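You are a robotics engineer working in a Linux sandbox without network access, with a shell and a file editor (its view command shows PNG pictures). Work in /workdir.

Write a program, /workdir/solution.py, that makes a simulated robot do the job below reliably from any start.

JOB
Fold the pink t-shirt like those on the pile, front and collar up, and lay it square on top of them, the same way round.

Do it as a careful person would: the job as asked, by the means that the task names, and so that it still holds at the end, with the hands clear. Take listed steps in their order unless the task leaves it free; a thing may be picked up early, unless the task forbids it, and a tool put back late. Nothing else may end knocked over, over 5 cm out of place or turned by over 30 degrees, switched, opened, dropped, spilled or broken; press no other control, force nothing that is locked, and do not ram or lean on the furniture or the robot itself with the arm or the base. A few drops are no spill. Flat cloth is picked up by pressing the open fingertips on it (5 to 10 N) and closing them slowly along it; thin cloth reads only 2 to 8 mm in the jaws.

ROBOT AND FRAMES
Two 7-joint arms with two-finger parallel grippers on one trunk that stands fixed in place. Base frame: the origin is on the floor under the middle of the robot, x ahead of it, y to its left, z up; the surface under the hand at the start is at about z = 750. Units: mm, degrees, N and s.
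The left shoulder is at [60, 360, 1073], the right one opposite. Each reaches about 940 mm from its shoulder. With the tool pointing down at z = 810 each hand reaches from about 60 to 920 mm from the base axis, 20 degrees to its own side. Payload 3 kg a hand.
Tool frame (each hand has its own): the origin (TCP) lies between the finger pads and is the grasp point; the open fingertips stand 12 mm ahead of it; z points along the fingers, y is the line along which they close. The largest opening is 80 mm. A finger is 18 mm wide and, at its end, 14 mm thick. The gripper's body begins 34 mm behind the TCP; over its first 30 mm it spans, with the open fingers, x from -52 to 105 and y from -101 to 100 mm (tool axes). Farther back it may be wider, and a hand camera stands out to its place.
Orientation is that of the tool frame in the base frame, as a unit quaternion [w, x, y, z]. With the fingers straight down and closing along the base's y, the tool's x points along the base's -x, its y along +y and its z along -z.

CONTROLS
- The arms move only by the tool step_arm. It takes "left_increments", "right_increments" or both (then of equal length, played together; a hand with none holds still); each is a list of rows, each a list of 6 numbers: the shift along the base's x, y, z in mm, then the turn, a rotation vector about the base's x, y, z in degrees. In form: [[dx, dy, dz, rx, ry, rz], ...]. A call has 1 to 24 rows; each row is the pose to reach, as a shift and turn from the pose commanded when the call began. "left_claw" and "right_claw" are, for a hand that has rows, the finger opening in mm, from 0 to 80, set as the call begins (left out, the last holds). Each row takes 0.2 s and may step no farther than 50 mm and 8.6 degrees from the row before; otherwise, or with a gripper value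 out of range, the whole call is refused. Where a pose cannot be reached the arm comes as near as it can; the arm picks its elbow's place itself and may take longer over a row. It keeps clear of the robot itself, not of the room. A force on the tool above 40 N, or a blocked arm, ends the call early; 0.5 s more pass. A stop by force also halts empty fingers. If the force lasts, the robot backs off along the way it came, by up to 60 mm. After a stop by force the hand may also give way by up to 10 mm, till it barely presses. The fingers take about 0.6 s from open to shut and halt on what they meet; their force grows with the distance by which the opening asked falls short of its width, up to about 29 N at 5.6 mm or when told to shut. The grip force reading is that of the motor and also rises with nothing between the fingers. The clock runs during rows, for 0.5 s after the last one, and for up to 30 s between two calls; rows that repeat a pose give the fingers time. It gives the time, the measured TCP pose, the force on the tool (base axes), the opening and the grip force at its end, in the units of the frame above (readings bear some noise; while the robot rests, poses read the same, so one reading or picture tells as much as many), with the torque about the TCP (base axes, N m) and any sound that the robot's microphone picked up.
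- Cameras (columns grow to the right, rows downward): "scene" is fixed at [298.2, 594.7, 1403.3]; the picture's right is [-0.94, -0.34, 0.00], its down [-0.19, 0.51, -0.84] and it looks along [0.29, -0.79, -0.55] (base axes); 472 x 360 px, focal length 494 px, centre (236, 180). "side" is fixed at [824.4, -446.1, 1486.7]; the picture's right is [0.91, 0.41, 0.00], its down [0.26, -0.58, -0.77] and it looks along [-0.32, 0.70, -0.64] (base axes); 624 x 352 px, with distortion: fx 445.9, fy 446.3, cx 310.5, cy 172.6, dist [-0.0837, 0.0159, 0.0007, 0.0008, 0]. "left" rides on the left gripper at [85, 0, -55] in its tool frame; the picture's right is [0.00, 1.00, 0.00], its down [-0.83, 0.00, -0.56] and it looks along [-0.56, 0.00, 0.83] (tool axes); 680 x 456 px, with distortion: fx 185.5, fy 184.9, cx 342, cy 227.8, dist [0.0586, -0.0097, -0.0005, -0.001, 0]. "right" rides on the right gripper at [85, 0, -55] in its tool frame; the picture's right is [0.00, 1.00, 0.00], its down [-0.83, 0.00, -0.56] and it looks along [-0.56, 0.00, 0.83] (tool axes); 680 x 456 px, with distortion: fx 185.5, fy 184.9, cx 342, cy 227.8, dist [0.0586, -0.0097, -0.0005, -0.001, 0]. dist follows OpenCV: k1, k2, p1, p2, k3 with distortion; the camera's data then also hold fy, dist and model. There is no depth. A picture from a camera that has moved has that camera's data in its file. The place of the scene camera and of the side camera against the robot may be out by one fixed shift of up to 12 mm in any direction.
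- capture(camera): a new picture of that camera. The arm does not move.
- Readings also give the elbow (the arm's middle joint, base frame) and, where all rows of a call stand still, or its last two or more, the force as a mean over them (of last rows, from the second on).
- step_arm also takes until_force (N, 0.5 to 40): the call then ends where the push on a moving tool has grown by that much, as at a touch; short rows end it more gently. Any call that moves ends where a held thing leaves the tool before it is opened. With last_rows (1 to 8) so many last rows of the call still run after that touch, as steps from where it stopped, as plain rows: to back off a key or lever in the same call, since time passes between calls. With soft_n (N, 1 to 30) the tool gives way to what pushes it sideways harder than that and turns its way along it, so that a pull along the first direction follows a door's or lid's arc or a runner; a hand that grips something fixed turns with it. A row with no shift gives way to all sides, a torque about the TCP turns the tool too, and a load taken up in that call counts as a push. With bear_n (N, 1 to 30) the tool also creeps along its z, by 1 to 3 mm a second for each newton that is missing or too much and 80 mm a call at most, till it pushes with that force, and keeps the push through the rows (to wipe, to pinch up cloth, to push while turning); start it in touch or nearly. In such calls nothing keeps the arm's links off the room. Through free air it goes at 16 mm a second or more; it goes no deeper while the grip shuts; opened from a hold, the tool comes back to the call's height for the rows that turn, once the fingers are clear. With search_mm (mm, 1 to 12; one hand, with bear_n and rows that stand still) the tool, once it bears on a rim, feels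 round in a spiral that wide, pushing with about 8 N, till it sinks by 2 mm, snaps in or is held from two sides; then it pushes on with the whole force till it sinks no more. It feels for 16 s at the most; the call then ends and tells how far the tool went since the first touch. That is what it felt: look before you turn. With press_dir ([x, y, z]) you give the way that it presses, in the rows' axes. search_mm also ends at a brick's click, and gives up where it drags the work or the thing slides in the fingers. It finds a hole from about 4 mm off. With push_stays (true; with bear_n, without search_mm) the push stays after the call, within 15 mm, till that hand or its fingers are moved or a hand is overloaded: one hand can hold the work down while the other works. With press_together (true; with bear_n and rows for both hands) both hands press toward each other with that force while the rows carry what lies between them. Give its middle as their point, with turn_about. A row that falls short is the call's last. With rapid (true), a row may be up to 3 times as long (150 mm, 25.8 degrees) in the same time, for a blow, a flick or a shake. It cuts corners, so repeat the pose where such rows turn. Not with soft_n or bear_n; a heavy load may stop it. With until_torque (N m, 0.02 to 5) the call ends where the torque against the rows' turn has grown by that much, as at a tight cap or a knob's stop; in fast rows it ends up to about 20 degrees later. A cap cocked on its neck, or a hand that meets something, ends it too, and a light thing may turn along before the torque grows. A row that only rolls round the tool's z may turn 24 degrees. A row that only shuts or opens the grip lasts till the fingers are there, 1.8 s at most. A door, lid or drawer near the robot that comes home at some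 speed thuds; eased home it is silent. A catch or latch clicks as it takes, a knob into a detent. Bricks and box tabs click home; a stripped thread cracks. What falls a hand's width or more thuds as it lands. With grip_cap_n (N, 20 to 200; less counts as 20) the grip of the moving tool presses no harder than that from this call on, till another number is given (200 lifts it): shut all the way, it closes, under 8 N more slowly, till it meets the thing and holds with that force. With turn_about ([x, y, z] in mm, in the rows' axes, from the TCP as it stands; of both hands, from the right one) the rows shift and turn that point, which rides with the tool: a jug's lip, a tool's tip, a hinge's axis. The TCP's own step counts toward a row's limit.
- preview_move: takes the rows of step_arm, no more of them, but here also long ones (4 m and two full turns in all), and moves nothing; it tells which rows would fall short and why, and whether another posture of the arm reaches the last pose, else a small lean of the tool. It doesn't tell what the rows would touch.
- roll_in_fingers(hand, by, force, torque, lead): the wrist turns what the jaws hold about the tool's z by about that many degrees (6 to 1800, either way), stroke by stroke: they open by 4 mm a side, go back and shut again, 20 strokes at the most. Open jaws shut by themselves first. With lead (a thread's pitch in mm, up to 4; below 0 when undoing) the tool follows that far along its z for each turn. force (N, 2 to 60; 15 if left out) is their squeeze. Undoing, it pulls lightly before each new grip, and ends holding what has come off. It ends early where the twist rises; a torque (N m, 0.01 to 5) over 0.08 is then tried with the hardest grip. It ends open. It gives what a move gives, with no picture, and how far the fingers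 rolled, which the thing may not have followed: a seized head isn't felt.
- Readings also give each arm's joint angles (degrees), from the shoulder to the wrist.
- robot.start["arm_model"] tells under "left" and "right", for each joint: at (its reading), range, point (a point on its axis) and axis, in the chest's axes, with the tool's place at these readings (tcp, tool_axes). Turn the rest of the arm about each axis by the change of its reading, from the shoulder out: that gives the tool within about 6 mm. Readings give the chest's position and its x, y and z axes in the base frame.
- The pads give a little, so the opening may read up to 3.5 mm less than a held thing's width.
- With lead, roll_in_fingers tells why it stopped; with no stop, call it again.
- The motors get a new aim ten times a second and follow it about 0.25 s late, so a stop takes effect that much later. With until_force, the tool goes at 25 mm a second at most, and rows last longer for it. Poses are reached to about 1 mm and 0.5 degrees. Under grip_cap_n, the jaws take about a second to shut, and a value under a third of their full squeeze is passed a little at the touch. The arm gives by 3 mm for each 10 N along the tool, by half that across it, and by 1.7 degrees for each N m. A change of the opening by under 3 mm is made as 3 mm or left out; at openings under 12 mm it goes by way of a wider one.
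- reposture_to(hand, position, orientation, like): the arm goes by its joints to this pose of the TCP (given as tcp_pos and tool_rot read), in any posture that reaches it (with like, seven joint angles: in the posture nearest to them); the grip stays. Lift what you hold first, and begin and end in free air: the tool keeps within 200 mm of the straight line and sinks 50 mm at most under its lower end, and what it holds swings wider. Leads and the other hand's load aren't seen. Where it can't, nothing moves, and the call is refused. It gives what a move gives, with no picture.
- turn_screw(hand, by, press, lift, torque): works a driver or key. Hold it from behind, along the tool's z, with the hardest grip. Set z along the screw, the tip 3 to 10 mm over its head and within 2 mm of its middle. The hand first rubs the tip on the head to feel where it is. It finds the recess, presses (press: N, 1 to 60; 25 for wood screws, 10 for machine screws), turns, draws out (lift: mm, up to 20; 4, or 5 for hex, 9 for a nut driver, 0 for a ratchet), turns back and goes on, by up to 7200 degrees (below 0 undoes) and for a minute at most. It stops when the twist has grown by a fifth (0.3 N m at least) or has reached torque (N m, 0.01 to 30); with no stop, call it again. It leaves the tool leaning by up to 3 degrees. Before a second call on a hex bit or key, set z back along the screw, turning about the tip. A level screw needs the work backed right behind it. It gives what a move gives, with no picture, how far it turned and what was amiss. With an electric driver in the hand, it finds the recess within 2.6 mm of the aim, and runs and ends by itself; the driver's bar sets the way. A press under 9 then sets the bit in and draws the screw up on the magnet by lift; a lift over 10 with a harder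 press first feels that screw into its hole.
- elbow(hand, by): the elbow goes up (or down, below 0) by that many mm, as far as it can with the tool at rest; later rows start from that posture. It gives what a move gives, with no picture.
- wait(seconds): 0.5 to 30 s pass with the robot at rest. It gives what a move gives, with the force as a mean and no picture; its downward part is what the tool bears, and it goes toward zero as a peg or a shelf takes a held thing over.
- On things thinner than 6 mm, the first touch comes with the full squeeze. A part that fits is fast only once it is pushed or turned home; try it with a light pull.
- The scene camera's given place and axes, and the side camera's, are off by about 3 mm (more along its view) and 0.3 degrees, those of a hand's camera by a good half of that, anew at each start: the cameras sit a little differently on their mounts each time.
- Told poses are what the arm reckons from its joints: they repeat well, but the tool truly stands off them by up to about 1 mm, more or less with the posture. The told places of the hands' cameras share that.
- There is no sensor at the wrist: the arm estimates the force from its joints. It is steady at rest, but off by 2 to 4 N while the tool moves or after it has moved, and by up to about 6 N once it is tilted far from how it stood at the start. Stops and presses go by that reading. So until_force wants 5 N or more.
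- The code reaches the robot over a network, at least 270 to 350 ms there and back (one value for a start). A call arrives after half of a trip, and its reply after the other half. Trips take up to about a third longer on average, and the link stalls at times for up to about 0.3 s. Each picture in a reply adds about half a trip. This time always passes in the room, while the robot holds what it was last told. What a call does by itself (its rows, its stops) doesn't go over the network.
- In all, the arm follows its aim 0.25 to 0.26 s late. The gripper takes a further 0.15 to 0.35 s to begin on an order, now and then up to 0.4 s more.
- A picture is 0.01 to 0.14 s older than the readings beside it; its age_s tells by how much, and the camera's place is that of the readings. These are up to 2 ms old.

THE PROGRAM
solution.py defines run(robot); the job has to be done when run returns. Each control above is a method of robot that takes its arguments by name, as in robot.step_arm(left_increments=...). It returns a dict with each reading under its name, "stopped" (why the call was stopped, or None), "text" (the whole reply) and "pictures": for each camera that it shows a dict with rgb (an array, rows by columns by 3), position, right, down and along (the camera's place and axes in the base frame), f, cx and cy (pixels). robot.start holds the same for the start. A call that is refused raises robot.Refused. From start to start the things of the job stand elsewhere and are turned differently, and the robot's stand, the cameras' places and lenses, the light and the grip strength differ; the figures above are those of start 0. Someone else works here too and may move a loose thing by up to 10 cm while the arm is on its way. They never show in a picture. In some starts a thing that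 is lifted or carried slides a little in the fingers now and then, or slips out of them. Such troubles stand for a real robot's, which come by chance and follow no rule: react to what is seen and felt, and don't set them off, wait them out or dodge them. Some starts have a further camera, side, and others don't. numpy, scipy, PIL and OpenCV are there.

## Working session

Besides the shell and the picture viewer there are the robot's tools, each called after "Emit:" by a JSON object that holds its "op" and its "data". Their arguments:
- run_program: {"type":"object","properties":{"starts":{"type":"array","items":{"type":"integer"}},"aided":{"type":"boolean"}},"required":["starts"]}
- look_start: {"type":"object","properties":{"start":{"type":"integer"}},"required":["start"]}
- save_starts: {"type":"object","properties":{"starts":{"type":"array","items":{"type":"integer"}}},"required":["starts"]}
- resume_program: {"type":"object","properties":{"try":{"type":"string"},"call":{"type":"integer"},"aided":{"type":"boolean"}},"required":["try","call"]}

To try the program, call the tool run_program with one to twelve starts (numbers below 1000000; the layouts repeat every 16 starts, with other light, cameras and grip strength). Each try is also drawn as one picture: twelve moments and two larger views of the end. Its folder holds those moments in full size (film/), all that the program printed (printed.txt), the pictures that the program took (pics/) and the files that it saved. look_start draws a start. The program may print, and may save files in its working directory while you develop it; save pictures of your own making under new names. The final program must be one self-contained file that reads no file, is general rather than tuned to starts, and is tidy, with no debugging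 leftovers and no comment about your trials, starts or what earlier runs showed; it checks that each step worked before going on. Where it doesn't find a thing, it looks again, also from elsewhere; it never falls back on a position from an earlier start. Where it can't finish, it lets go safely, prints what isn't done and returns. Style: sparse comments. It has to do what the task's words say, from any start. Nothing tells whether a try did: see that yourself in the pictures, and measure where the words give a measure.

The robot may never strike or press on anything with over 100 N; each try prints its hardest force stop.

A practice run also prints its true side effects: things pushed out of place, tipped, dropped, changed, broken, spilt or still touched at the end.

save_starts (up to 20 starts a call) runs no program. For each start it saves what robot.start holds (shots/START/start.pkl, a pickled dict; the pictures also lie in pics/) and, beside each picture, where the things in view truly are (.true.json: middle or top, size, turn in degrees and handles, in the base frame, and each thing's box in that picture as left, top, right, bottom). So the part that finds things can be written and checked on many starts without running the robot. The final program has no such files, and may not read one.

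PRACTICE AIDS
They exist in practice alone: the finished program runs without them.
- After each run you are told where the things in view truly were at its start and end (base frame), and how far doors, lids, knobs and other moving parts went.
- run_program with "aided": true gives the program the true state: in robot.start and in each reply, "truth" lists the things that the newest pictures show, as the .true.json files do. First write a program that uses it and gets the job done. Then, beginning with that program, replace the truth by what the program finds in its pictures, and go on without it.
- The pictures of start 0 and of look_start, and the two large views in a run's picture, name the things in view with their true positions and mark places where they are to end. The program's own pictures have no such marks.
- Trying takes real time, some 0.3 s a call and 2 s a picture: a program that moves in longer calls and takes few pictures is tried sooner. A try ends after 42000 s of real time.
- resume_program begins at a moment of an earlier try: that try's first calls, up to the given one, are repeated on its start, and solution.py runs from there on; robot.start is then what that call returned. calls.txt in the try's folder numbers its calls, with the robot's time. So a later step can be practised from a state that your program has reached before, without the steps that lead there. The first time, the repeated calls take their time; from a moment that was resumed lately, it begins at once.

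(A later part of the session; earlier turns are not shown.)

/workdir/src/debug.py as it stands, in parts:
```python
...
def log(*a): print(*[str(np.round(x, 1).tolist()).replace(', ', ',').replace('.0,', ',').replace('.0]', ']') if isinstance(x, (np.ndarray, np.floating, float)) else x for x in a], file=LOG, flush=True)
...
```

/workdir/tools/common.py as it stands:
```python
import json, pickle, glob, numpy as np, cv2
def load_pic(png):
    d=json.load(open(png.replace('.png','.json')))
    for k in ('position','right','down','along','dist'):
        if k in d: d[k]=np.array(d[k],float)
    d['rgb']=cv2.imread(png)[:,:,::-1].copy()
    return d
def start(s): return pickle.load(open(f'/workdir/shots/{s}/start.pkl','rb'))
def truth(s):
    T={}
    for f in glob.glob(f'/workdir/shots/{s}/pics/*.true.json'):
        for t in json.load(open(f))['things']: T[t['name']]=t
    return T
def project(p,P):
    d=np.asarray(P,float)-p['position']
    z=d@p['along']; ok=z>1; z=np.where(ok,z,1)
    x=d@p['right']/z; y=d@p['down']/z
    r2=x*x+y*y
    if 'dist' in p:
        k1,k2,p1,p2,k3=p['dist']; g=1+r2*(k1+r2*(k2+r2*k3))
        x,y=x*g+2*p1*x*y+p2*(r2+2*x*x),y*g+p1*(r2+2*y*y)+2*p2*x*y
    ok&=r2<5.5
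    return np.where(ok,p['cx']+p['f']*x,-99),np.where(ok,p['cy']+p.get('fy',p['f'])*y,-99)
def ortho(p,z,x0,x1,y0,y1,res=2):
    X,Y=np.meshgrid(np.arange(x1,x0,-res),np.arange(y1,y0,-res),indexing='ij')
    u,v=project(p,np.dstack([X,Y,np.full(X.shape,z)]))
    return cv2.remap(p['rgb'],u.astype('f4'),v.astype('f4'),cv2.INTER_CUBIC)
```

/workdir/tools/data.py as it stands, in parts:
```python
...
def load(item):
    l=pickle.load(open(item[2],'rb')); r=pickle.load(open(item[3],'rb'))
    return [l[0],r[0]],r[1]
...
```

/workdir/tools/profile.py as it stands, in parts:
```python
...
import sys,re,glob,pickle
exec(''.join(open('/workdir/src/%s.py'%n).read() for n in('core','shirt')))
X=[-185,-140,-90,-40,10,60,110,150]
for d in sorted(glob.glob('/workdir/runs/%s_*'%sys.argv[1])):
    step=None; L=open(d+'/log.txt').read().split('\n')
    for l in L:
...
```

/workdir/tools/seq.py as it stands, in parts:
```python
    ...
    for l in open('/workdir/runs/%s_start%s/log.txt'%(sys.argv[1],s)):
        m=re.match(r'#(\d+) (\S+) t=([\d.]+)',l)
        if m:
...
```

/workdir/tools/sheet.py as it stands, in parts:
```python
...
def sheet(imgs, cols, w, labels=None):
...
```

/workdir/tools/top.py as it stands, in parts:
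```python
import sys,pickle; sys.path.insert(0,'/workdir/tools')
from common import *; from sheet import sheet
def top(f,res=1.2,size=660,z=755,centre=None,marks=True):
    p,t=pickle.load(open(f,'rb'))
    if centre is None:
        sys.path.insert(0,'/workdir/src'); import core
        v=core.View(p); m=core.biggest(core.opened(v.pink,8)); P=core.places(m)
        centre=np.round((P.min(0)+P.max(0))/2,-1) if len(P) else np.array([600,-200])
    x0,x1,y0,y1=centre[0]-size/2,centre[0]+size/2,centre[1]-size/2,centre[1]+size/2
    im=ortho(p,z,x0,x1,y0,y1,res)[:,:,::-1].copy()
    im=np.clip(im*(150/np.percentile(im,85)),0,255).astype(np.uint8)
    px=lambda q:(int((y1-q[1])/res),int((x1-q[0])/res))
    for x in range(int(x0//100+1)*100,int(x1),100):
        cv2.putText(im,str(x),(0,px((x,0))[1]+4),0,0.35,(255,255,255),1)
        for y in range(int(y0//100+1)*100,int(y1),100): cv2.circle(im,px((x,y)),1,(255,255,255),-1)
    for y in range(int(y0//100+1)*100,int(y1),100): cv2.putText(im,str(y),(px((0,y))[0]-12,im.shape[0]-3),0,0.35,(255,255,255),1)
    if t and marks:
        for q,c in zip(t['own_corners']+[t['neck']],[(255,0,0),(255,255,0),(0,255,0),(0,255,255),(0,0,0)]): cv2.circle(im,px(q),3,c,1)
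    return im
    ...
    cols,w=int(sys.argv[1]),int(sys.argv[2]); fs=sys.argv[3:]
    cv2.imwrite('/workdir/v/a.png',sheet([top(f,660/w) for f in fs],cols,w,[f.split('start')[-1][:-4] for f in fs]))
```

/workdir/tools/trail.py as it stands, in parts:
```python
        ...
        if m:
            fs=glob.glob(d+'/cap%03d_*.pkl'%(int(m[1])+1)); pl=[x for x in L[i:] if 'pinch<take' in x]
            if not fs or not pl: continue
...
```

```bash
cd /workdir && cat > tools/slips.py <<'E'
import sys,re,glob; sys.path.insert(0,'/workdir/tools')
from top import *
exec(''.join(open('/workdir/src/%s.py'%n).read() for n in('core','shirt')))
rows=[]
for run in sys.argv[1:]:
  for d in sorted(glob.glob('/workdir/runs/%s_*'%run)):
    L=open(d+'/log.txt').read().split('\n'); grip={}; cap=None
    for i,l in enumerate(L):
        m=re.match(r'#(\d+) (\S+)',l)
        if not m: continue
        f=glob.glob(d+'/cap%03d_*.pkl'%int(m[1])) or ([] if m[2]=='cap' else glob.glob(d+'/cap%03d_*.pkl'%(int(m[1])-1)))
        if f: cap=f[0]
        hs={h:(eval(p),float(g)) for h,p,g in re.findall(r'([lr]) (\[[^\]]*\]) f\S+ g(\S+)',l)}
        if m[2].startswith('pinch'):
            for h in hs: grip[h]=(cap,hs[h][0],hs[h][1],m[2].split('<')[1])
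        if m[2].startswith('stretch') and ('changed by' in l or 'the held' in l or 'the he' in l):
            nxt=L[i+1] if L[i+1].startswith('#') else l
            nh={h:float(g) for h,p,g in re.findall(r'([lr]) (\[[^\]]*\]) f\S+ g(\S+)',nxt)}
            for h in 'lr':
                c,p,g,w=grip[h]; t=pickle.load(open(c,'rb'))[1]; C=np.array(t['own_corners'])[:,:2]; dd=np.linalg.norm(C-p[:2],axis=1)
                lost=min(hs[h][1],nh.get(h,9))<0.7
                rows.append((lost,d[-3:]+h,c,p,g,w,'HHSS'[dd.argmin()],dd.min(),np.linalg.norm(np.subtract(hs['l'][0],hs['r'][0]))))
for k in 'HS':
    print(k,'held',sorted((int(r[7])) for r in rows if r[6]==k and not r[0]))
for r in rows:
    if r[0]: print(r[1],r[4],r[5],r[6],int(r[7]),'span',int(r[8]))
ims=[];names=[]
for r in [r for r in rows if r[0]]+[r for r in rows if not r[0] and r[6]=='S'][:16]:
    im=top(r[2],200/230,200,centre=np.array(r[3][:2])); cv2.drawMarker(im,(115,115),(255,255,255),0,12,1); ims.append(im); names.append(('LOST ' if r[0] else '')+r[1]+' %.1f'%r[4])
cv2.imwrite('/workdir/v/a.png',sheet(ims[:24],8,230,names[:24]))
E
python tools/slips.py 020 021
```

```text
H held [5, 6, 6, 7, 8, 8, 9, 10, 11, 11, 11, 12, 12, 13, 13, 14, 15, 16, 18, 18, 19, 19, 19, 20, 21, 22, 22, 22, 22, 22, 23, 23, 23, 24, 25, 25, 25, 26, 26, 28, 37, 41]
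S held [0, 1, 3, 3, 4, 5, 6, 6, 7, 7, 7, 7, 8, 8, 9, 9, 9, 9, 9, 9, 9, 9, 10, 10, 10, 10, 10, 11, 11, 11, 11, 12, 12, 13, 13, 13, 13, 13, 14, 14, 14, 14, 14, 15, 15, 15, 15, 15, 15, 16, 16, 16, 16, 17, 17, 17, 17, 17, 18, 18, 18, 18, 19, 19, 19, 19, 22, 22, 23, 25, 27, 30, 36, 46, 65, 68, 68, 69, 72, 72, 73, 75, 76, 78, 80, 80, 81, 82, 85, 117, 127, 127]
146l 4.8 lay_by_corners S 18 span 443
149r 4.3 lay_by_corners S 11 span 496
153r 4.8 lay_by_corners S 9 span 520
161l 4.4 take_lowest_point H 12 span 560
161r 5.4 lay_by_corners S 18 span 520
162r 4.1 take_lowest_point H 12 span 560
164r 5.2 lay_by_corners S 21 span 517
164r 5.5 lay_by_corners H 30 span 486
```

View /workdir/v/a.png

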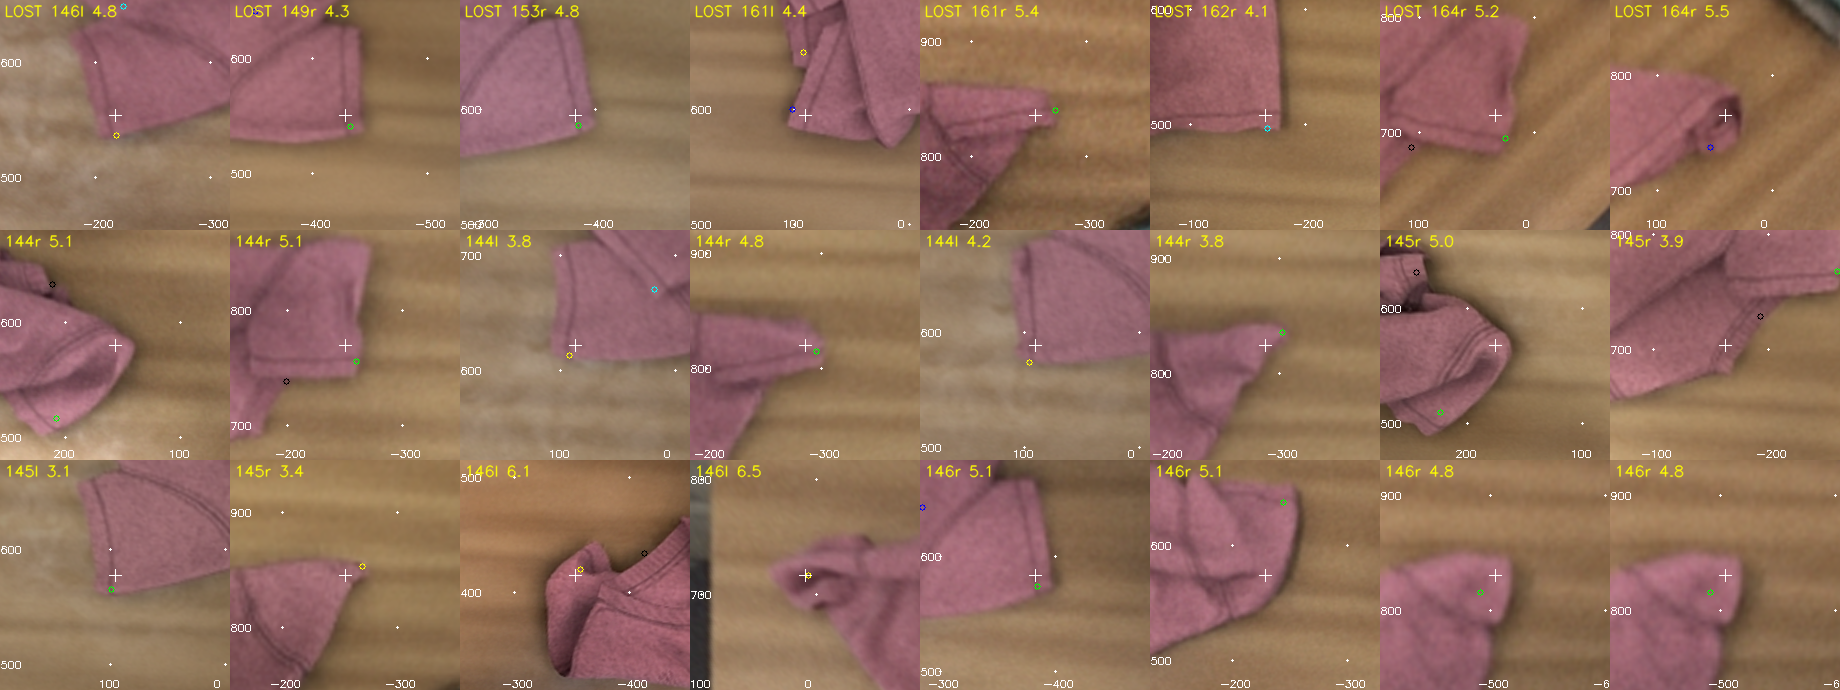

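```bash
cd /workdir; wc -l src/*.py; cat src/core.py
```

```text
    55 src/base0.py
   426 src/core.py
   398 src/core_017.py
   426 src/core_021.py
   338 src/core_v1.py
    72 src/debug.py
    54 src/e1.py
   106 src/e2.py
    42 src/e3.py
    77 src/ghost.py
   637 src/job.py
   426 src/job_013.py
   483 src/job_015.py
   494 src/job_016.py
   542 src/job_017.py
   626 src/job_020.py
   637 src/job_021.py
   470 src/last_e2_solution.py
    23 src/probe.py
    31 src/probe2.py
    15 src/real1.py
   250 src/shirt.py
   152 src/shirt_013.py
   208 src/shirt_015.py
   222 src/shirt_016.py
   241 src/shirt_017.py
   249 src/shirt_020.py
   250 src/shirt_021.py
     8 src/var1.py
  7958 total
"""Spread a crumpled t-shirt, fold it and stack it on the pile of folded ones."""
import itertools

import cv2
import numpy as np
from scipy import ndimage, optimize, stats
from scipy.spatial.transform import Rotation

LEFT, RIGHT = HANDS = ("left", "right")
OTHER = {LEFT: RIGHT, RIGHT: LEFT}
SIDE = {LEFT: 1.0, RIGHT: -1.0}
SHOULDER = {LEFT: np.array([60.0, 360.0, 1073.0]), RIGHT: np.array([60.0, -360.0, 1073.0])}
TABLE_Z = 750.0
FINGERTIP = 12.0
NEAREST = 290.0
PINCH_REACH, LOW_REACH, HIGH_REACH = 835.0, 865.0, 900.0
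DOWN = np.diag([-1.0, 1.0, -1.0])

SOFTNESS = 14.0

CELL = 2.0
GRID_X = np.arange(100.0, 1250.0, CELL)
GRID_Y = np.arange(-1000.0, 850.0, CELL)


class Trouble(Exception):
    """The job cannot go on."""


class Mishap(Exception):
    """A step failed and can be made good."""


# ---------------------------------------------------------------- geometry

def unit(v):
    v = np.asarray(v, float)
    return v / max(np.linalg.norm(v), 1e-9)


def heading(v):
    return np.degrees(np.arctan2(v[1], v[0]))


def direction(angle):
    return np.array([np.cos(np.radians(angle)), np.sin(np.radians(angle))])


def normal(v):
    return np.array([-v[1], v[0]])


def wrap(angle, period=360.0):
    return (angle + period / 2) % period - period / 2


def turned(points, angle):
    d = direction(angle)
    return np.asarray(points, float) @ np.array([d, normal(d)])


def at(xy, height):
    return np.array([xy[0], xy[1], TABLE_Z + height])


def rotation(vector):
    return Rotation.from_rotvec(vector).as_matrix()


def tool(yaw, tilt=0.0):
    """Fingers down, camera behind them as seen along yaw; tilt swings them ahead."""
    return Rotation.from_euler("ZY", [yaw, -tilt], degrees=True).as_matrix() @ DOWN


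def bearing(hand, xy):
    return heading(np.asarray(xy)[:2] - SHOULDER[hand][:2])


def radius(hand, xy):
    return np.linalg.norm(np.asarray(xy)[..., :2] - SHOULDER[hand][:2], axis=-1)


def slack(hand, pos, rot):
    """How far the wrist is from the limit of the stretched arm."""
    arm = pos - 207.0 * rot[:, 2] - SHOULDER[hand]
    along = arm @ rot[:, 2]
    across = np.linalg.norm(arm - along * rot[:, 2])
    return 719.0 - np.hypot(along, across - 88.0)


def air_pose(hand, xy, height, yaw, tilt=0.0):
    """Fingertips at the given height; leans outward as the reach demands, and rises if the lean needs room."""
    axis = np.append(-normal(direction(bearing(hand, xy))), 0.0)
    for lean in np.arange(0.0, min(75.0, 38.0 + 0.5 * height), 2.0):
        rot = rotation(axis * np.radians(lean)) @ tool(yaw, tilt)
        pos = at(xy, max(height, 2.0 * (lean - 19.0))) - FINGERTIP * rot[:, 2]
        if slack(hand, pos, rot) > 12:
            break
    return pos, rot


def press_pose(hand, xy, height, yaw, tilt=0.0):
    """Level fingertips at the given height; strays from the tilt, then from the yaw, as the reach demands."""
    natural = bearing(hand, xy)
    for swerve in range(0, 91, 10):
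        turn = yaw + np.clip(wrap(natural - yaw, 180.0), -swerve, swerve)
        for slant in sorted(range(-32, 21, 4), key=lambda t: abs(t - tilt)):
            rot = tool(turn, slant)
            pos = at(xy, height + 7.0 * abs(np.sin(np.radians(slant)))) - FINGERTIP * rot[:, 2]
            if slack(hand, pos, rot) > 7:
                return pos, rot
    return air_pose(hand, xy, height, yaw)


def leaning_pose(hand, xy, height, way):
    """Level fingertips that lead along the way, with the camera on top."""
    middle = bearing(hand, xy) - SIDE[hand] * 45.0
    rot = tool(middle + np.clip(wrap(way + 180.0 - middle), -155, 155), -44.0)
    return at(xy, height + 5.0) - FINGERTIP * rot[:, 2], rot


def raised(pose, rise):
    return pose[0] + [0.0, 0.0, rise], pose[1]


def twist(hand, xy, yaw):
    """How far the last joint stands from the middle of its range."""
    return abs(yaw - bearing(hand, xy) + SIDE[hand] * 45.0)


def unwound(hand, pos, rot):
    """The yaw of a pose, counted so that it stays within the last joint's range."""
    middle = bearing(hand, pos) - SIDE[hand] * 45.0
    return middle + wrap(heading(rot[:, 1]) - 90.0 - middle)


def easy_yaw(hand, xy, ridge, swing=0.0, goal=None, facing=None):
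    """A yaw that pinches up a ridge of this heading and leaves room for a swing on the way to the goal."""
    def strain(yaw):
        worst = max(twist(hand, xy, yaw), twist(hand, xy if goal is None else goal, yaw + swing))
        liked = bearing(hand, xy) / 2 if facing is None else heading(facing - xy)
        return worst + 5 * max(worst - 140, 0) - (25 if facing is None else 90) * np.cos(np.radians(yaw + swing / 2 - liked))

    return min(wrap(ridge, 180.0) + np.array([-180.0, 0.0, 180.0]), key=strain)


def reach_margin(hand, xy, limit):
    r = radius(hand, xy)
    return np.minimum(limit - r, r - NEAREST)


def pair_margin(left, right, limit):
    """How well both hands can be at these places at once: their reach, and how far they are from crossing."""
    rays = [(left + right) / 2 - SHOULDER[hand][:2] for hand in HANDS]
    ahead = sum(ray / np.linalg.norm(ray, axis=-1, keepdims=True).clip(min=1) for ray in rays)
    apart = left - right
    abreast = (ahead[..., 0] * apart[..., 1] - ahead[..., 1] * apart[..., 0]) / np.linalg.norm(ahead, axis=-1).clip(min=0.1)
    return np.min([reach_margin(LEFT, left, limit), reach_margin(RIGHT, right, limit), 0.8 * (abreast - 55.0)], axis=0)


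# ---------------------------------------------------------------- pictures

def project(pic, points):
    d = points - pic["position"]
    depth = d @ pic["along"]
    ahead = depth > 1.0
    depth = np.where(ahead, depth, 1.0)
    x, y = d @ pic["right"] / depth, d @ pic["down"] / depth
    r2 = x * x + y * y
    if "dist" in pic:
        k1, k2, p1, p2, k3 = pic["dist"]
        gain = 1 + r2 * (k1 + r2 * (k2 + r2 * k3))
        x, y = (x * gain + 2 * p1 * x * y + p2 * (r2 + 2 * x * x),
                y * gain + p1 * (r2 + 2 * y * y) + 2 * p2 * x * y)
    ahead &= r2 < 5.5
    u = np.where(ahead, pic["cx"] + pic["f"] * x, -99.0)
    v = np.where(ahead, pic["cy"] + pic.get("fy", pic["f"]) * y, -99.0)
    return u.astype(np.float32), v.astype(np.float32)


def relief(pics, zone, heights):
    """The height at each point of a grid: that at which the grain of two pictures agrees best."""
    greys = [np.log(pic["rgb"].sum(axis=2, dtype=np.float32) + 12.0) for pic in pics]
    scores = []
    for height in heights:
        points = np.dstack([zone, np.full(zone.shape[:2], TABLE_Z + height)])
        agreement = 1.0
        for pic, grey in zip(pics, greys):
            flat = cv2.remap(grey, *project(pic, points), cv2.INTER_LINEAR)
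            grain = cv2.GaussianBlur(flat, (0, 0), 1.0) - cv2.GaussianBlur(flat, (0, 0), 4.0)
            agreement = agreement * grain / np.sqrt(cv2.GaussianBlur(grain * grain, (0, 0), 4.0) + 1e-5)
        scores.append(cv2.GaussianBlur(agreement, (0, 0), 6.0))
    return heights[np.argmax(scores, axis=0)]


def cells(xy):
    return (np.asarray(xy, float) - [GRID_X[0], GRID_Y[0]]) / CELL


def places(mask):
    return np.argwhere(mask) * CELL + [GRID_X[0], GRID_Y[0]]


def sample(grid, xy, outside=0.0):
    index = np.moveaxis(cells(xy), -1, 0)
    return ndimage.map_coordinates(grid, index.reshape(2, -1), order=1, cval=outside,
                                   output=float).reshape(index.shape[1:])


def drawn(polygon):
    mask = np.zeros((len(GRID_X), len(GRID_Y)), np.uint8)
    cv2.fillPoly(mask, [np.round(cells(polygon)[:, ::-1] * 16).astype(np.int32)], 1, shift=4)
    return mask > 0


def disc(radius):
    size = 2 * int(round(radius / CELL)) + 1
    return cv2.getStructuringElement(cv2.MORPH_ELLIPSE, (size, size))


def opened(mask, radius):
    return cv2.morphologyEx(mask.astype(np.uint8), cv2.MORPH_OPEN, disc(radius)) > 0


def closed(mask, radius):
    return cv2.morphologyEx(mask.astype(np.uint8), cv2.MORPH_CLOSE, disc(radius)) > 0


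def grown(mask, radius):
    return cv2.dilate(mask.astype(np.uint8), disc(radius)) > 0


def depth_inside(mask):
    """Signed distance to the mask's outline in mm, positive inside."""
    inner = cv2.distanceTransform(mask.astype(np.uint8), cv2.DIST_L2, 5)
    outer = cv2.distanceTransform((~mask).astype(np.uint8), cv2.DIST_L2, 5)
    return np.where(mask, inner - 0.5, 0.5 - outer) * CELL


def biggest(mask, within=None):
    count, labels = cv2.connectedComponents(mask.astype(np.uint8))
    sizes = np.bincount(labels[mask if within is None else mask & within], minlength=count)
    if count < 2 or sizes[1:].max() == 0:
        return np.zeros_like(mask)
    return labels == 1 + np.argmax(sizes[1:])


def outline(mask):
    contours, _ = cv2.findContours(mask.astype(np.uint8), cv2.RETR_EXTERNAL, cv2.CHAIN_APPROX_NONE)
    return max(contours, key=len)[:, 0, ::-1] * CELL + [GRID_X[0], GRID_Y[0]]


def area(mask):
    return mask.sum() * CELL ** 2


class View:
    """A picture of a hand camera, laid onto a level plane and sorted by colour."""

    def __init__(self, pic, height=4.0):
        self.pic = pic
        step = 4
        x, y = np.meshgrid(GRID_X[0] + CELL * (np.arange(0, len(GRID_X) + step, step) + (step - 1) / 2),
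                           GRID_Y[0] + CELL * (np.arange(0, len(GRID_Y) + step, step) + (step - 1) / 2),
                           indexing="ij")
        coarse = project(pic, np.dstack([x, y, np.full(x.shape, TABLE_Z + height)]))
        u, v = (cv2.resize(m, None, fx=step, fy=step)[:len(GRID_X), :len(GRID_Y)] for m in coarse)
        rows, columns = pic["rgb"].shape[:2]
        solid = cv2.erode((coarse[0] > -90).astype(np.uint8), np.ones((3, 3), np.uint8))
        solid = cv2.resize(solid, None, fx=step, fy=step, interpolation=cv2.INTER_NEAREST)
        self.seen = ((u > 1) & (u < columns - 2) & (v > 1) & (v < 0.8 * rows)
                     & (solid[:len(GRID_X), :len(GRID_Y)] > 0))
        smooth = cv2.GaussianBlur(pic["rgb"].astype(np.float32), (0, 0), 0.6)
        self.rgb = cv2.remap(smooth, u, v, cv2.INTER_LINEAR)
        log = np.log(self.rgb + 4.0)
        red, blue = log[..., 0] - log[..., 1], log[..., 2] - log[..., 1]
        woody = self.seen & (red > 0.16) & (red < 0.42) & (blue < -0.24)
        if woody.sum() > 2000:
            red, blue = red + 0.25 - np.median(red[woody]), blue - 0.36 - np.median(blue[woody])
        self.red, self.blue, self.light = red, blue, log.mean(axis=2)
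        self.wood = self.seen & (red > 0.15) & (red < 0.5) & (blue < -0.17)
        self.pink = self.seen & (red > 0.24) & (blue >= -0.17) & (self.rgb[..., 0] > 25)
        self.printed = self.seen & (red > 0.85)
        self.teal = self.seen & (red < -0.11) & (np.abs(blue) < 0.2) & (self.rgb[..., 1] > 35)


# ---------------------------------------------------------------- arms

class Arms:
    def __init__(self, robot):
        self.robot = robot
        self.last = robot.start
        self.pose = {hand: self.measured(hand) for hand in HANDS}
        self.jaws = {hand: self.gap(hand) for hand in HANDS}

    def measured(self, hand):
        w, x, y, z = self.last[hand + "_tool_rot"]
        return np.array(self.last[hand + "_tcp_pos"], float), Rotation.from_quat([x, y, z, w]).as_matrix()

    @property
    def time(self):
        return self.last["t"]

    def pos(self, hand):
        return self.pose[hand][0].copy()

    def yaw(self, hand):
        return unwound(hand, *self.pose[hand])

    def gap(self, hand):
        return self.last[hand + "_finger_gap"]

    def force(self, hand):
        return np.array(self.last[hand + "_force"], float)

    def shifted(self, hand, shift):
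        return self.pose[hand][0] + shift, self.pose[hand][1]

    def rows(self, legs, stride):
        """A leg is {hand: pose}, with an own stride in mm if paired with one, or a number of rows to wait."""
        now, rows = dict(self.pose), []
        for leg in legs:
            if isinstance(leg, int):
                rows += [now] * leg
                continue
            leg, step = leg if isinstance(leg, tuple) else (leg, stride)
            goal = {**now, **leg}
            shift = {h: goal[h][0] - now[h][0] for h in HANDS}
            spin = {h: np.radians([0, 0, unwound(h, *now[h]) - unwound(h, *goal[h])]) for h in HANDS}
            tip = {h: Rotation.from_matrix(goal[h][1] @ (now[h][1] @ rotation(spin[h])).T).as_rotvec() for h in HANDS}
            swing = np.radians(8.2 if stride <= 50 else 20.0)
            count = int(np.ceil(max(max(np.linalg.norm(shift[h]) / step, np.linalg.norm(now[h][1] @ spin[h] + tip[h]) / swing, 1)
                                    for h in HANDS)))
            for share in np.arange(1, count + 1) / count:
                rows.append({h: (now[h][0] + share * shift[h], rotation(share * tip[h]) @ now[h][1] @ rotation(share * spin[h]))
                             for h in HANDS})
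            now = goal
        return rows

    def increments(self, rows, hands):
        call = {}
        for hand in hands:
            pos, rot = self.pose[hand]
            call[hand + "_increments"] = [
                [*map(float, row[hand][0] - pos),
                 *map(float, Rotation.from_matrix(row[hand][1] @ rot.T).as_rotvec(degrees=True))]
                for row in rows]
        return call

    def move(self, legs, jaws=None, stride=48.0, **options):
        """Play the legs; returns why the move ended early, or None."""
        jaws = jaws or {}
        self.jaws.update(jaws)
        hands = set(jaws)
        for leg in legs:
            if not isinstance(leg, int):
                hands |= set(leg[0] if isinstance(leg, tuple) else leg)
        if stride > 50:
            options["rapid"] = True
        rows = self.rows(legs, stride)
        for first in range(0, len(rows), 24):
            part = rows[first:first + 24]
            claws = {hand + "_claw": float(jaws[hand]) for hand in jaws if first == 0}
            self.last = self.robot.step_arm(**self.increments(part, hands), **claws, **options)
            astray = False
            for hand in hands:
                measured = self.measured(hand)
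                off = np.linalg.norm(measured[0] - part[-1][hand][0]) > 14
                free = off or self.last["stopped"] or "bear_n" in options
                self.pose[hand] = measured if free else part[-1][hand]
                astray |= bool(off)
            if self.last["stopped"] or (astray and "bear_n" not in options):
                return self.last["stopped"] or "an arm fell short"
        return None

    def untwist(self, hand):
        """Bring an elbow that has swung far out of the arm's plane back up."""
        if abs(self.last[hand + "_joint angles"][2]) < 80:
            return
        pos, rot = self.pose[hand]
        x, y, z, w = Rotation.from_matrix(rot).as_quat()
        like = [-bearing(hand, pos), 10.0, 0.0, 100.0, 0.0, 60.0, self.yaw(hand) - bearing(hand, pos)]
        try:
            self.last = self.robot.reposture_to(hand=hand, position=pos.tolist(), orientation=[w, x, y, z],
                                                like=[float(angle) for angle in like])
            self.pose[hand] = self.measured(hand)
        except self.robot.Refused:
            pass

    def picture(self, camera):
        return self.robot.capture(camera=camera)["pictures"][camera]


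# ---------------------------------------------------------------- table

class Table:
    """Where the table's top is, and how much of it is free."""

    def __init__(self, views):
        wood = np.any([v.wood for v in views], axis=0)
        pink = np.any([v.pink for v in views], axis=0)
        top = biggest(opened(closed(wood, 4), 14))
        if area(top) < 1e5:
            raise Trouble("the table is not in view")
        self.top = drawn(cv2.convexHull(outline(top).astype(np.float32))[:, 0])
        shirt = biggest(opened(pink & ~wood & self.top, 10))
        bare = closed(top | (grown(shirt, 30) & self.top), 10)
        self.free = biggest(opened(bare, 90), shirt if shirt.any() else None)
        self.free = grown(self.free, 45) & bare
        self.room = depth_inside(self.free)

    def best_place(self, margins, angles):
        """The spot and angle with the best soft minimum of margins(place), where place maps a point there."""
        spots = np.stack(np.meshgrid(np.arange(250.0, 950.0, 10.0), np.arange(-600.0, 650.0, 10.0)), -1).reshape(-1, 2)
        spots = spots[sample(self.room, spots, -999) > 0]
        best = (-np.inf, None, None)
        for angle in angles:
            listed = np.clip(margins(lambda *xy: spots + turned(xy, angle)), -900, 900)
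            score = -SOFTNESS * np.log(np.exp(-listed / SOFTNESS).sum(axis=0))
            i = np.argmax(score)
            if score[i] > best[0]:
                best = (score[i], spots[i], angle)
        return best

    def space(self, xy, needed=0.0):
        return sample(self.room, xy, -999) - needed
```

```bash
cd /workdir; cat src/shirt.py
```

```text
# ---------------------------------------------------------------- shirt

# Half the outline of a spread t-shirt: x runs from the hem to the collar, y to the side.
HEM, ARMPIT, CUFF, SLEEVE, SHOULDER_SEAM, COLLAR, NAPE = HALF_OUTLINE = np.array(
    [(-205, 157), (53, 157), (21, 208), (95, 245), (162, 152), (200, 54), (189, 25)], float)
BEND = 8.0


def mirrored(point, side):
    return np.asarray(point, float) * [1.0, side]


def along_polygon(polygon, count):
    ring = np.vstack([polygon, polygon[:1]])
    way = np.append(0.0, np.cumsum(np.linalg.norm(np.diff(ring, axis=0), axis=1)))
    stops = np.linspace(0.0, way[-1], count, endpoint=False)
    return np.column_stack([np.interp(stops, way, ring[:, 0]), np.interp(stops, way, ring[:, 1])])


class Shirt:
    """The outline of a t-shirt that lies open, or with one crease, matched to what is seen."""

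    ANCHOR = np.array([GRID_X.mean(), GRID_Y.mean()])
    POLYGON = np.vstack([HALF_OUTLINE, mirrored(HALF_OUTLINE[::-1], -1)])
    DEPTH = depth_inside(drawn(POLYGON + ANCHOR))
    RIM = along_polygon(POLYGON, 90)
    BODY = places(DEPTH > 0)[::37] - ANCHOR
    NO_CREASE = (0.0, 400.0)
    PLAY = np.array([np.inf, np.inf, np.inf, 0.14, 0.14, np.inf, np.inf])

    def __init__(self, mask):
        self.mask, self.edge, self.depth = mask, outline(mask), depth_inside(mask)
        self.samples = along_polygon(self.edge, 110)
        fits = [self.refine(start) for start in self.search()]
        self.error, values = min(fits, key=lambda fit: fit[0] + 0.8 * (fit[1][6] < 400))
        self.centre, self.angle, self.scale, self.crease = values[:2], values[2], values[3:5], values[5:]

    @classmethod
    def inside(cls, points, crease):
        n = direction(crease[0])
        gap = crease[1] - points @ n
        layers = [sample(cls.DEPTH, p + cls.ANCHOR, -200) for p in (points, points + (2 * gap + BEND)[..., None] * n)]
        return np.minimum(np.maximum(*layers), gap)

    @staticmethod
    def creased(points, crease):
        n = direction(crease[0])
        over = np.clip(points @ n - crease[1], 0.0, None)
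        return points - (over + np.clip(over - BEND, 0.0, None))[..., None] * n

    def search(self):
        middle, size, samples = places(self.mask).mean(axis=0), area(self.mask), self.samples[::2]
        angles = np.arange(0.0, 360.0, 10.0)
        turns = np.array([turned(samples - middle, -angle) for angle in angles])
        found = []
        for crease in [self.NO_CREASE] + [(a, d) for a in range(0, 360, 15) for d in range(5, 200, 27)]:
            points = self.creased(self.BODY, crease)
            single = (points == self.BODY).all(axis=1) | (sample(self.DEPTH, points + self.ANCHOR) < 0)
            if crease != self.NO_CREASE and abs(single.sum() * 37 * CELL ** 2 / size - 1) > 0.2:
                continue
            centre = points[single].mean(axis=0)
            errors = np.abs(self.inside(turns + centre, crease)).clip(max=40).mean(axis=1)
            angle = angles[np.argmin(errors)]
            found.append((errors.min(), np.array([*(middle - turned(centre, angle)), angle, 1.0, 1.0, *crease])))
        return [found[0][1]] + [start for _, start in sorted(found[1:], key=lambda f: f[0])[:7]]

    def refine(self, start):
        free = 5 if start[6] >= 400 else 7

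        def misfit(values):
            v = np.append(values, start[free:])
            seen = self.inside(turned(self.samples - v[:2], -v[2]) / v[3:5], v[5:])
            rim = sample(self.depth, v[:2] + turned(self.creased(self.RIM, v[5:]) * v[3:5], v[2]), -200)
            return np.concatenate([seen, rim.clip(max=0), np.repeat(v[3:5] - 1, 12) * 90])

        fit = optimize.least_squares(misfit, start[:free], loss="soft_l1", f_scale=4.0, max_nfev=25, ftol=1e-3,
                                     x_scale=[5, 5, 1.5, 0.02, 0.02, 2, 5][:free],
                                     bounds=(1 - self.PLAY[:free], 1 + self.PLAY[:free]))
        return np.abs(fit.fun[:-24]).clip(max=40).sum() / len(self.samples), np.append(fit.x, start[free:])

    def beyond(self, points):
        return points @ direction(self.crease[0]) - self.crease[1]

    def place(self, points):
        return self.centre + turned(self.creased(np.asarray(points, float), self.crease) * self.scale, self.angle)

    def corner(self, point):
        """Where this corner of the shirt is, if it stands out of the outline by itself."""
        guess = self.place(point)
        tip = tip_near(self.mask, guess, guess - self.edge.mean(axis=0))
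        twin = point - 2 * self.beyond(point) * direction(self.crease[0])
        covered = sample(self.DEPTH, twin + self.ANCHOR, -200) > 4 and abs(self.beyond(point)) > 25
        others = [mirrored(p, side) for p in (HEM, SLEEVE) for side in (1, -1)]
        crowded = np.sort(np.linalg.norm(self.place(others) - guess, axis=1))[1] < 66
        blunt = corner_angle(self.mask, tip) > (150 if self.error < 7.5 else 125)
        if self.error > 9.5 or covered or crowded or blunt or np.linalg.norm(tip - guess) > 40:
            return None
        return tip


def tip_near(mask, guess, outward):
    edge = outline(mask)
    gaps = np.linalg.norm(edge - guess, axis=1)
    near = edge[gaps < gaps.min() + 28]
    scores = near @ unit(outward)
    return near[scores > scores.max() - 1.5].mean(axis=0)


def corner_angle(mask, tip):
    return 360.0 * np.mean(sample(mask, tip + 45.0 * direction(np.arange(0.0, 360.0, 4.0)).T))


def sharp_corners(mask):
    """The pointed places of an outline with their angles, the sharpest first."""
    ring = along_polygon(outline(mask), 300)
    angles, found = np.array([corner_angle(mask, p) for p in ring]), []
    for i in np.argsort(angles):
        if angles[i] < 118 and all(np.linalg.norm(ring[i] - tip) > 45 for tip, _ in found):
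            found.append((ring[i], angles[i]))
    return found


class Piece:
    """Cloth on the table, measured along and across its own heading."""

    def see(self, mask):
        self.mask, self.points = mask, turned(places(mask) - self.centre, -self.angle)

    def place(self, *xy):
        return self.centre + turned(xy, self.angle)

    def extent(self, axis, sign, middle, span):
        band = self.points[np.abs(self.points[:, 1 - axis] - middle) < span]
        if len(band) < 10:
            raise Mishap("the shirt is not where it was laid")
        return sign * np.percentile(sign * band[:, axis], 99.6)

    def end(self, sign, across=0.0, span=10.0):
        return self.extent(0, sign, across, span)

    def side(self, sign, along, span=14.0):
        return self.extent(1, sign, along, span)


class Trunk(Piece):
    """The body of a shirt that lies open, whatever its sleeves do."""

    def __init__(self, shirt):
        def on_sleeve(points):
            return (np.abs(points[:, 1]) > 148) & (points[:, 0] > 10)

        def misfit(v):
            local = turned(shirt.samples - v[:2], -v[2]) / v[3:]
            seen = sample(Shirt.DEPTH, local + Shirt.ANCHOR, -200)
            rim = sample(shirt.depth, v[:2] + turned(Shirt.RIM[~on_sleeve(Shirt.RIM)] * v[3:], v[2]), -200)
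            return np.concatenate([np.where(on_sleeve(local), seen.clip(max=0), seen), rim.clip(max=0), (v[3:] - 1) * 100])

        middle = places(shirt.mask).mean(axis=0)
        fit = min((optimize.least_squares(misfit, [*middle, angle, 1, 1], loss="soft_l1", f_scale=4.0, max_nfev=25,
                                          ftol=1e-3, x_scale=[5, 5, 1.5, 0.02, 0.02])
                   for angle in shirt.angle + np.arange(0, 360, 90)), key=lambda fit: fit.cost)
        self.centre, self.angle, self.scale = fit.x[:2], fit.x[2], fit.x[3:]
        self.error = np.abs(fit.fun[:-2]).sum() / len(shirt.samples)
        self.see(shirt.mask)

    def hem_corner(self, side):
        zone = self.points[self.points[:, 0] < -110]
        scores = zone @ [-0.45, side]
        return self.place(*zone[scores > scores.max() - 2.5].mean(axis=0))

    def sleeve_end(self, side):
        band = self.points[np.abs(self.points[:, 0] - 85) < 55]
        outer = band[side * band[:, 1] > side * self.side(side, 85, 55) - 10]
        return np.array([outer[:, 0].mean(), side * (side * outer[:, 1]).max()])


class Slab(Piece):
    """A folded, roughly oblong piece whose length runs near the given heading."""

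    def __init__(self, mask, angle):
        core = biggest(opened(mask, 24))
        if not core.any():
            raise Mishap("the folded shirt is not in view")
        middle, _, turn = cv2.minAreaRect(outline(core).astype(np.float32))
        self.angle = angle + wrap(turn - angle, 90.0)
        self.centre = np.array(middle)
        for _ in range(2):
            self.see(core)
            low, high = self.end(-1, span=60), self.end(1, span=60)
            stations = np.arange(low + 25, high - 35, 6.0)
            if len(stations) < 5:
                raise Mishap("the folded shirt is too short")
            left, right = (np.array([self.side(side, x, 4) for x in stations]) for side in (1, -1))
            slope, offset = stats.theilslopes((left + right) / 2, stations, method="joint")[:2]
            self.centre = self.place((low + high) / 2, offset + slope * (low + high) / 2)
            self.angle += np.degrees(np.arctan(slope))
        self.see(mask)
        low, high = self.end(-1, span=60), self.end(1, span=60)
        self.centre = self.place((low + high) / 2, 0)
        self.length, self.width = high - low + CELL, np.median(left - right) + CELL
        self.see(mask)
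        self.overhang = (np.abs(self.points) - [self.length / 2, self.width / 2]).max()
        self.fill = area(mask) / (self.length * self.width)
        self.size = np.array([self.length, self.width])

    def corners(self):
        return self.centre + turned(self.size / 2 * [(1, 1), (1, -1), (-1, -1), (-1, 1)], self.angle)

    def grid(self, along, across):
        return self.centre + turned(np.stack(np.meshgrid(along, across, indexing="ij"), -1), self.angle)

    def furrows(self, view):
        """How dark the valleys in the middle of the top are, leaving out the print and the collar."""
        shade = cv2.GaussianBlur(np.log(view.rgb[..., 0] + 4.0), (0, 0), 1.0)
        zone = self.grid(np.linspace(20, self.length - 60, 80) - self.length / 2, np.linspace(-55, 55, 56)).reshape(-1, 2)
        zone = zone[sample(grown(closed(view.printed, 8), 6), zone) < 0.1]
        return np.percentile(sample(cv2.morphologyEx(shade, cv2.MORPH_BLACKHAT, disc(20)), zone), 97)

    def crest(self, pics):
        """How high the top rises above the table."""
        zone = self.grid(*[np.arange(-half, half, 1.5) for half in self.size / 2 - 10])
        heights = relief(pics, zone, np.arange(20.0, 140.0, 3.0))
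        matched = heights[(sample(depth_inside(self.mask), zone) > 12) & (heights < 116)]
        return np.percentile(matched, 98) if len(matched) else np.inf


class Pile(Slab):
    """The topmost folded shirt: its middle, size and the heading of its collar."""

    HEIGHT, RIM_HEIGHT = 40.0, 32.0
    ROUNDING = 10.0

    @classmethod
    def seen_in(cls, view):
        mask = biggest(opened(closed(view.teal, 4), 10))
        if 2.5e4 < area(mask) < 6e4 and not (grown(mask, 8) & ~view.seen).any():
            return cls(view, mask)
        return None

    def __init__(self, view, mask):
        _, size, angle = cv2.minAreaRect(outline(mask).astype(np.float32))
        super().__init__(mask, angle + 90.0 * (size[1] > size[0]))
        angle = self.angle
        detail = np.abs(view.light - cv2.GaussianBlur(view.light, (0, 0), 5))
        zone = np.stack(np.meshgrid(np.linspace(-75, -25, 25) + self.length / 2, np.linspace(-55, 55, 45)), -1)
        self.angle = max((angle, angle + 180.0), key=lambda a: sample(detail, self.centre + turned(zone, a)).mean())
        self.size = self.size + self.ROUNDING
        self.centre = self.place(5.0, 0.0)
```

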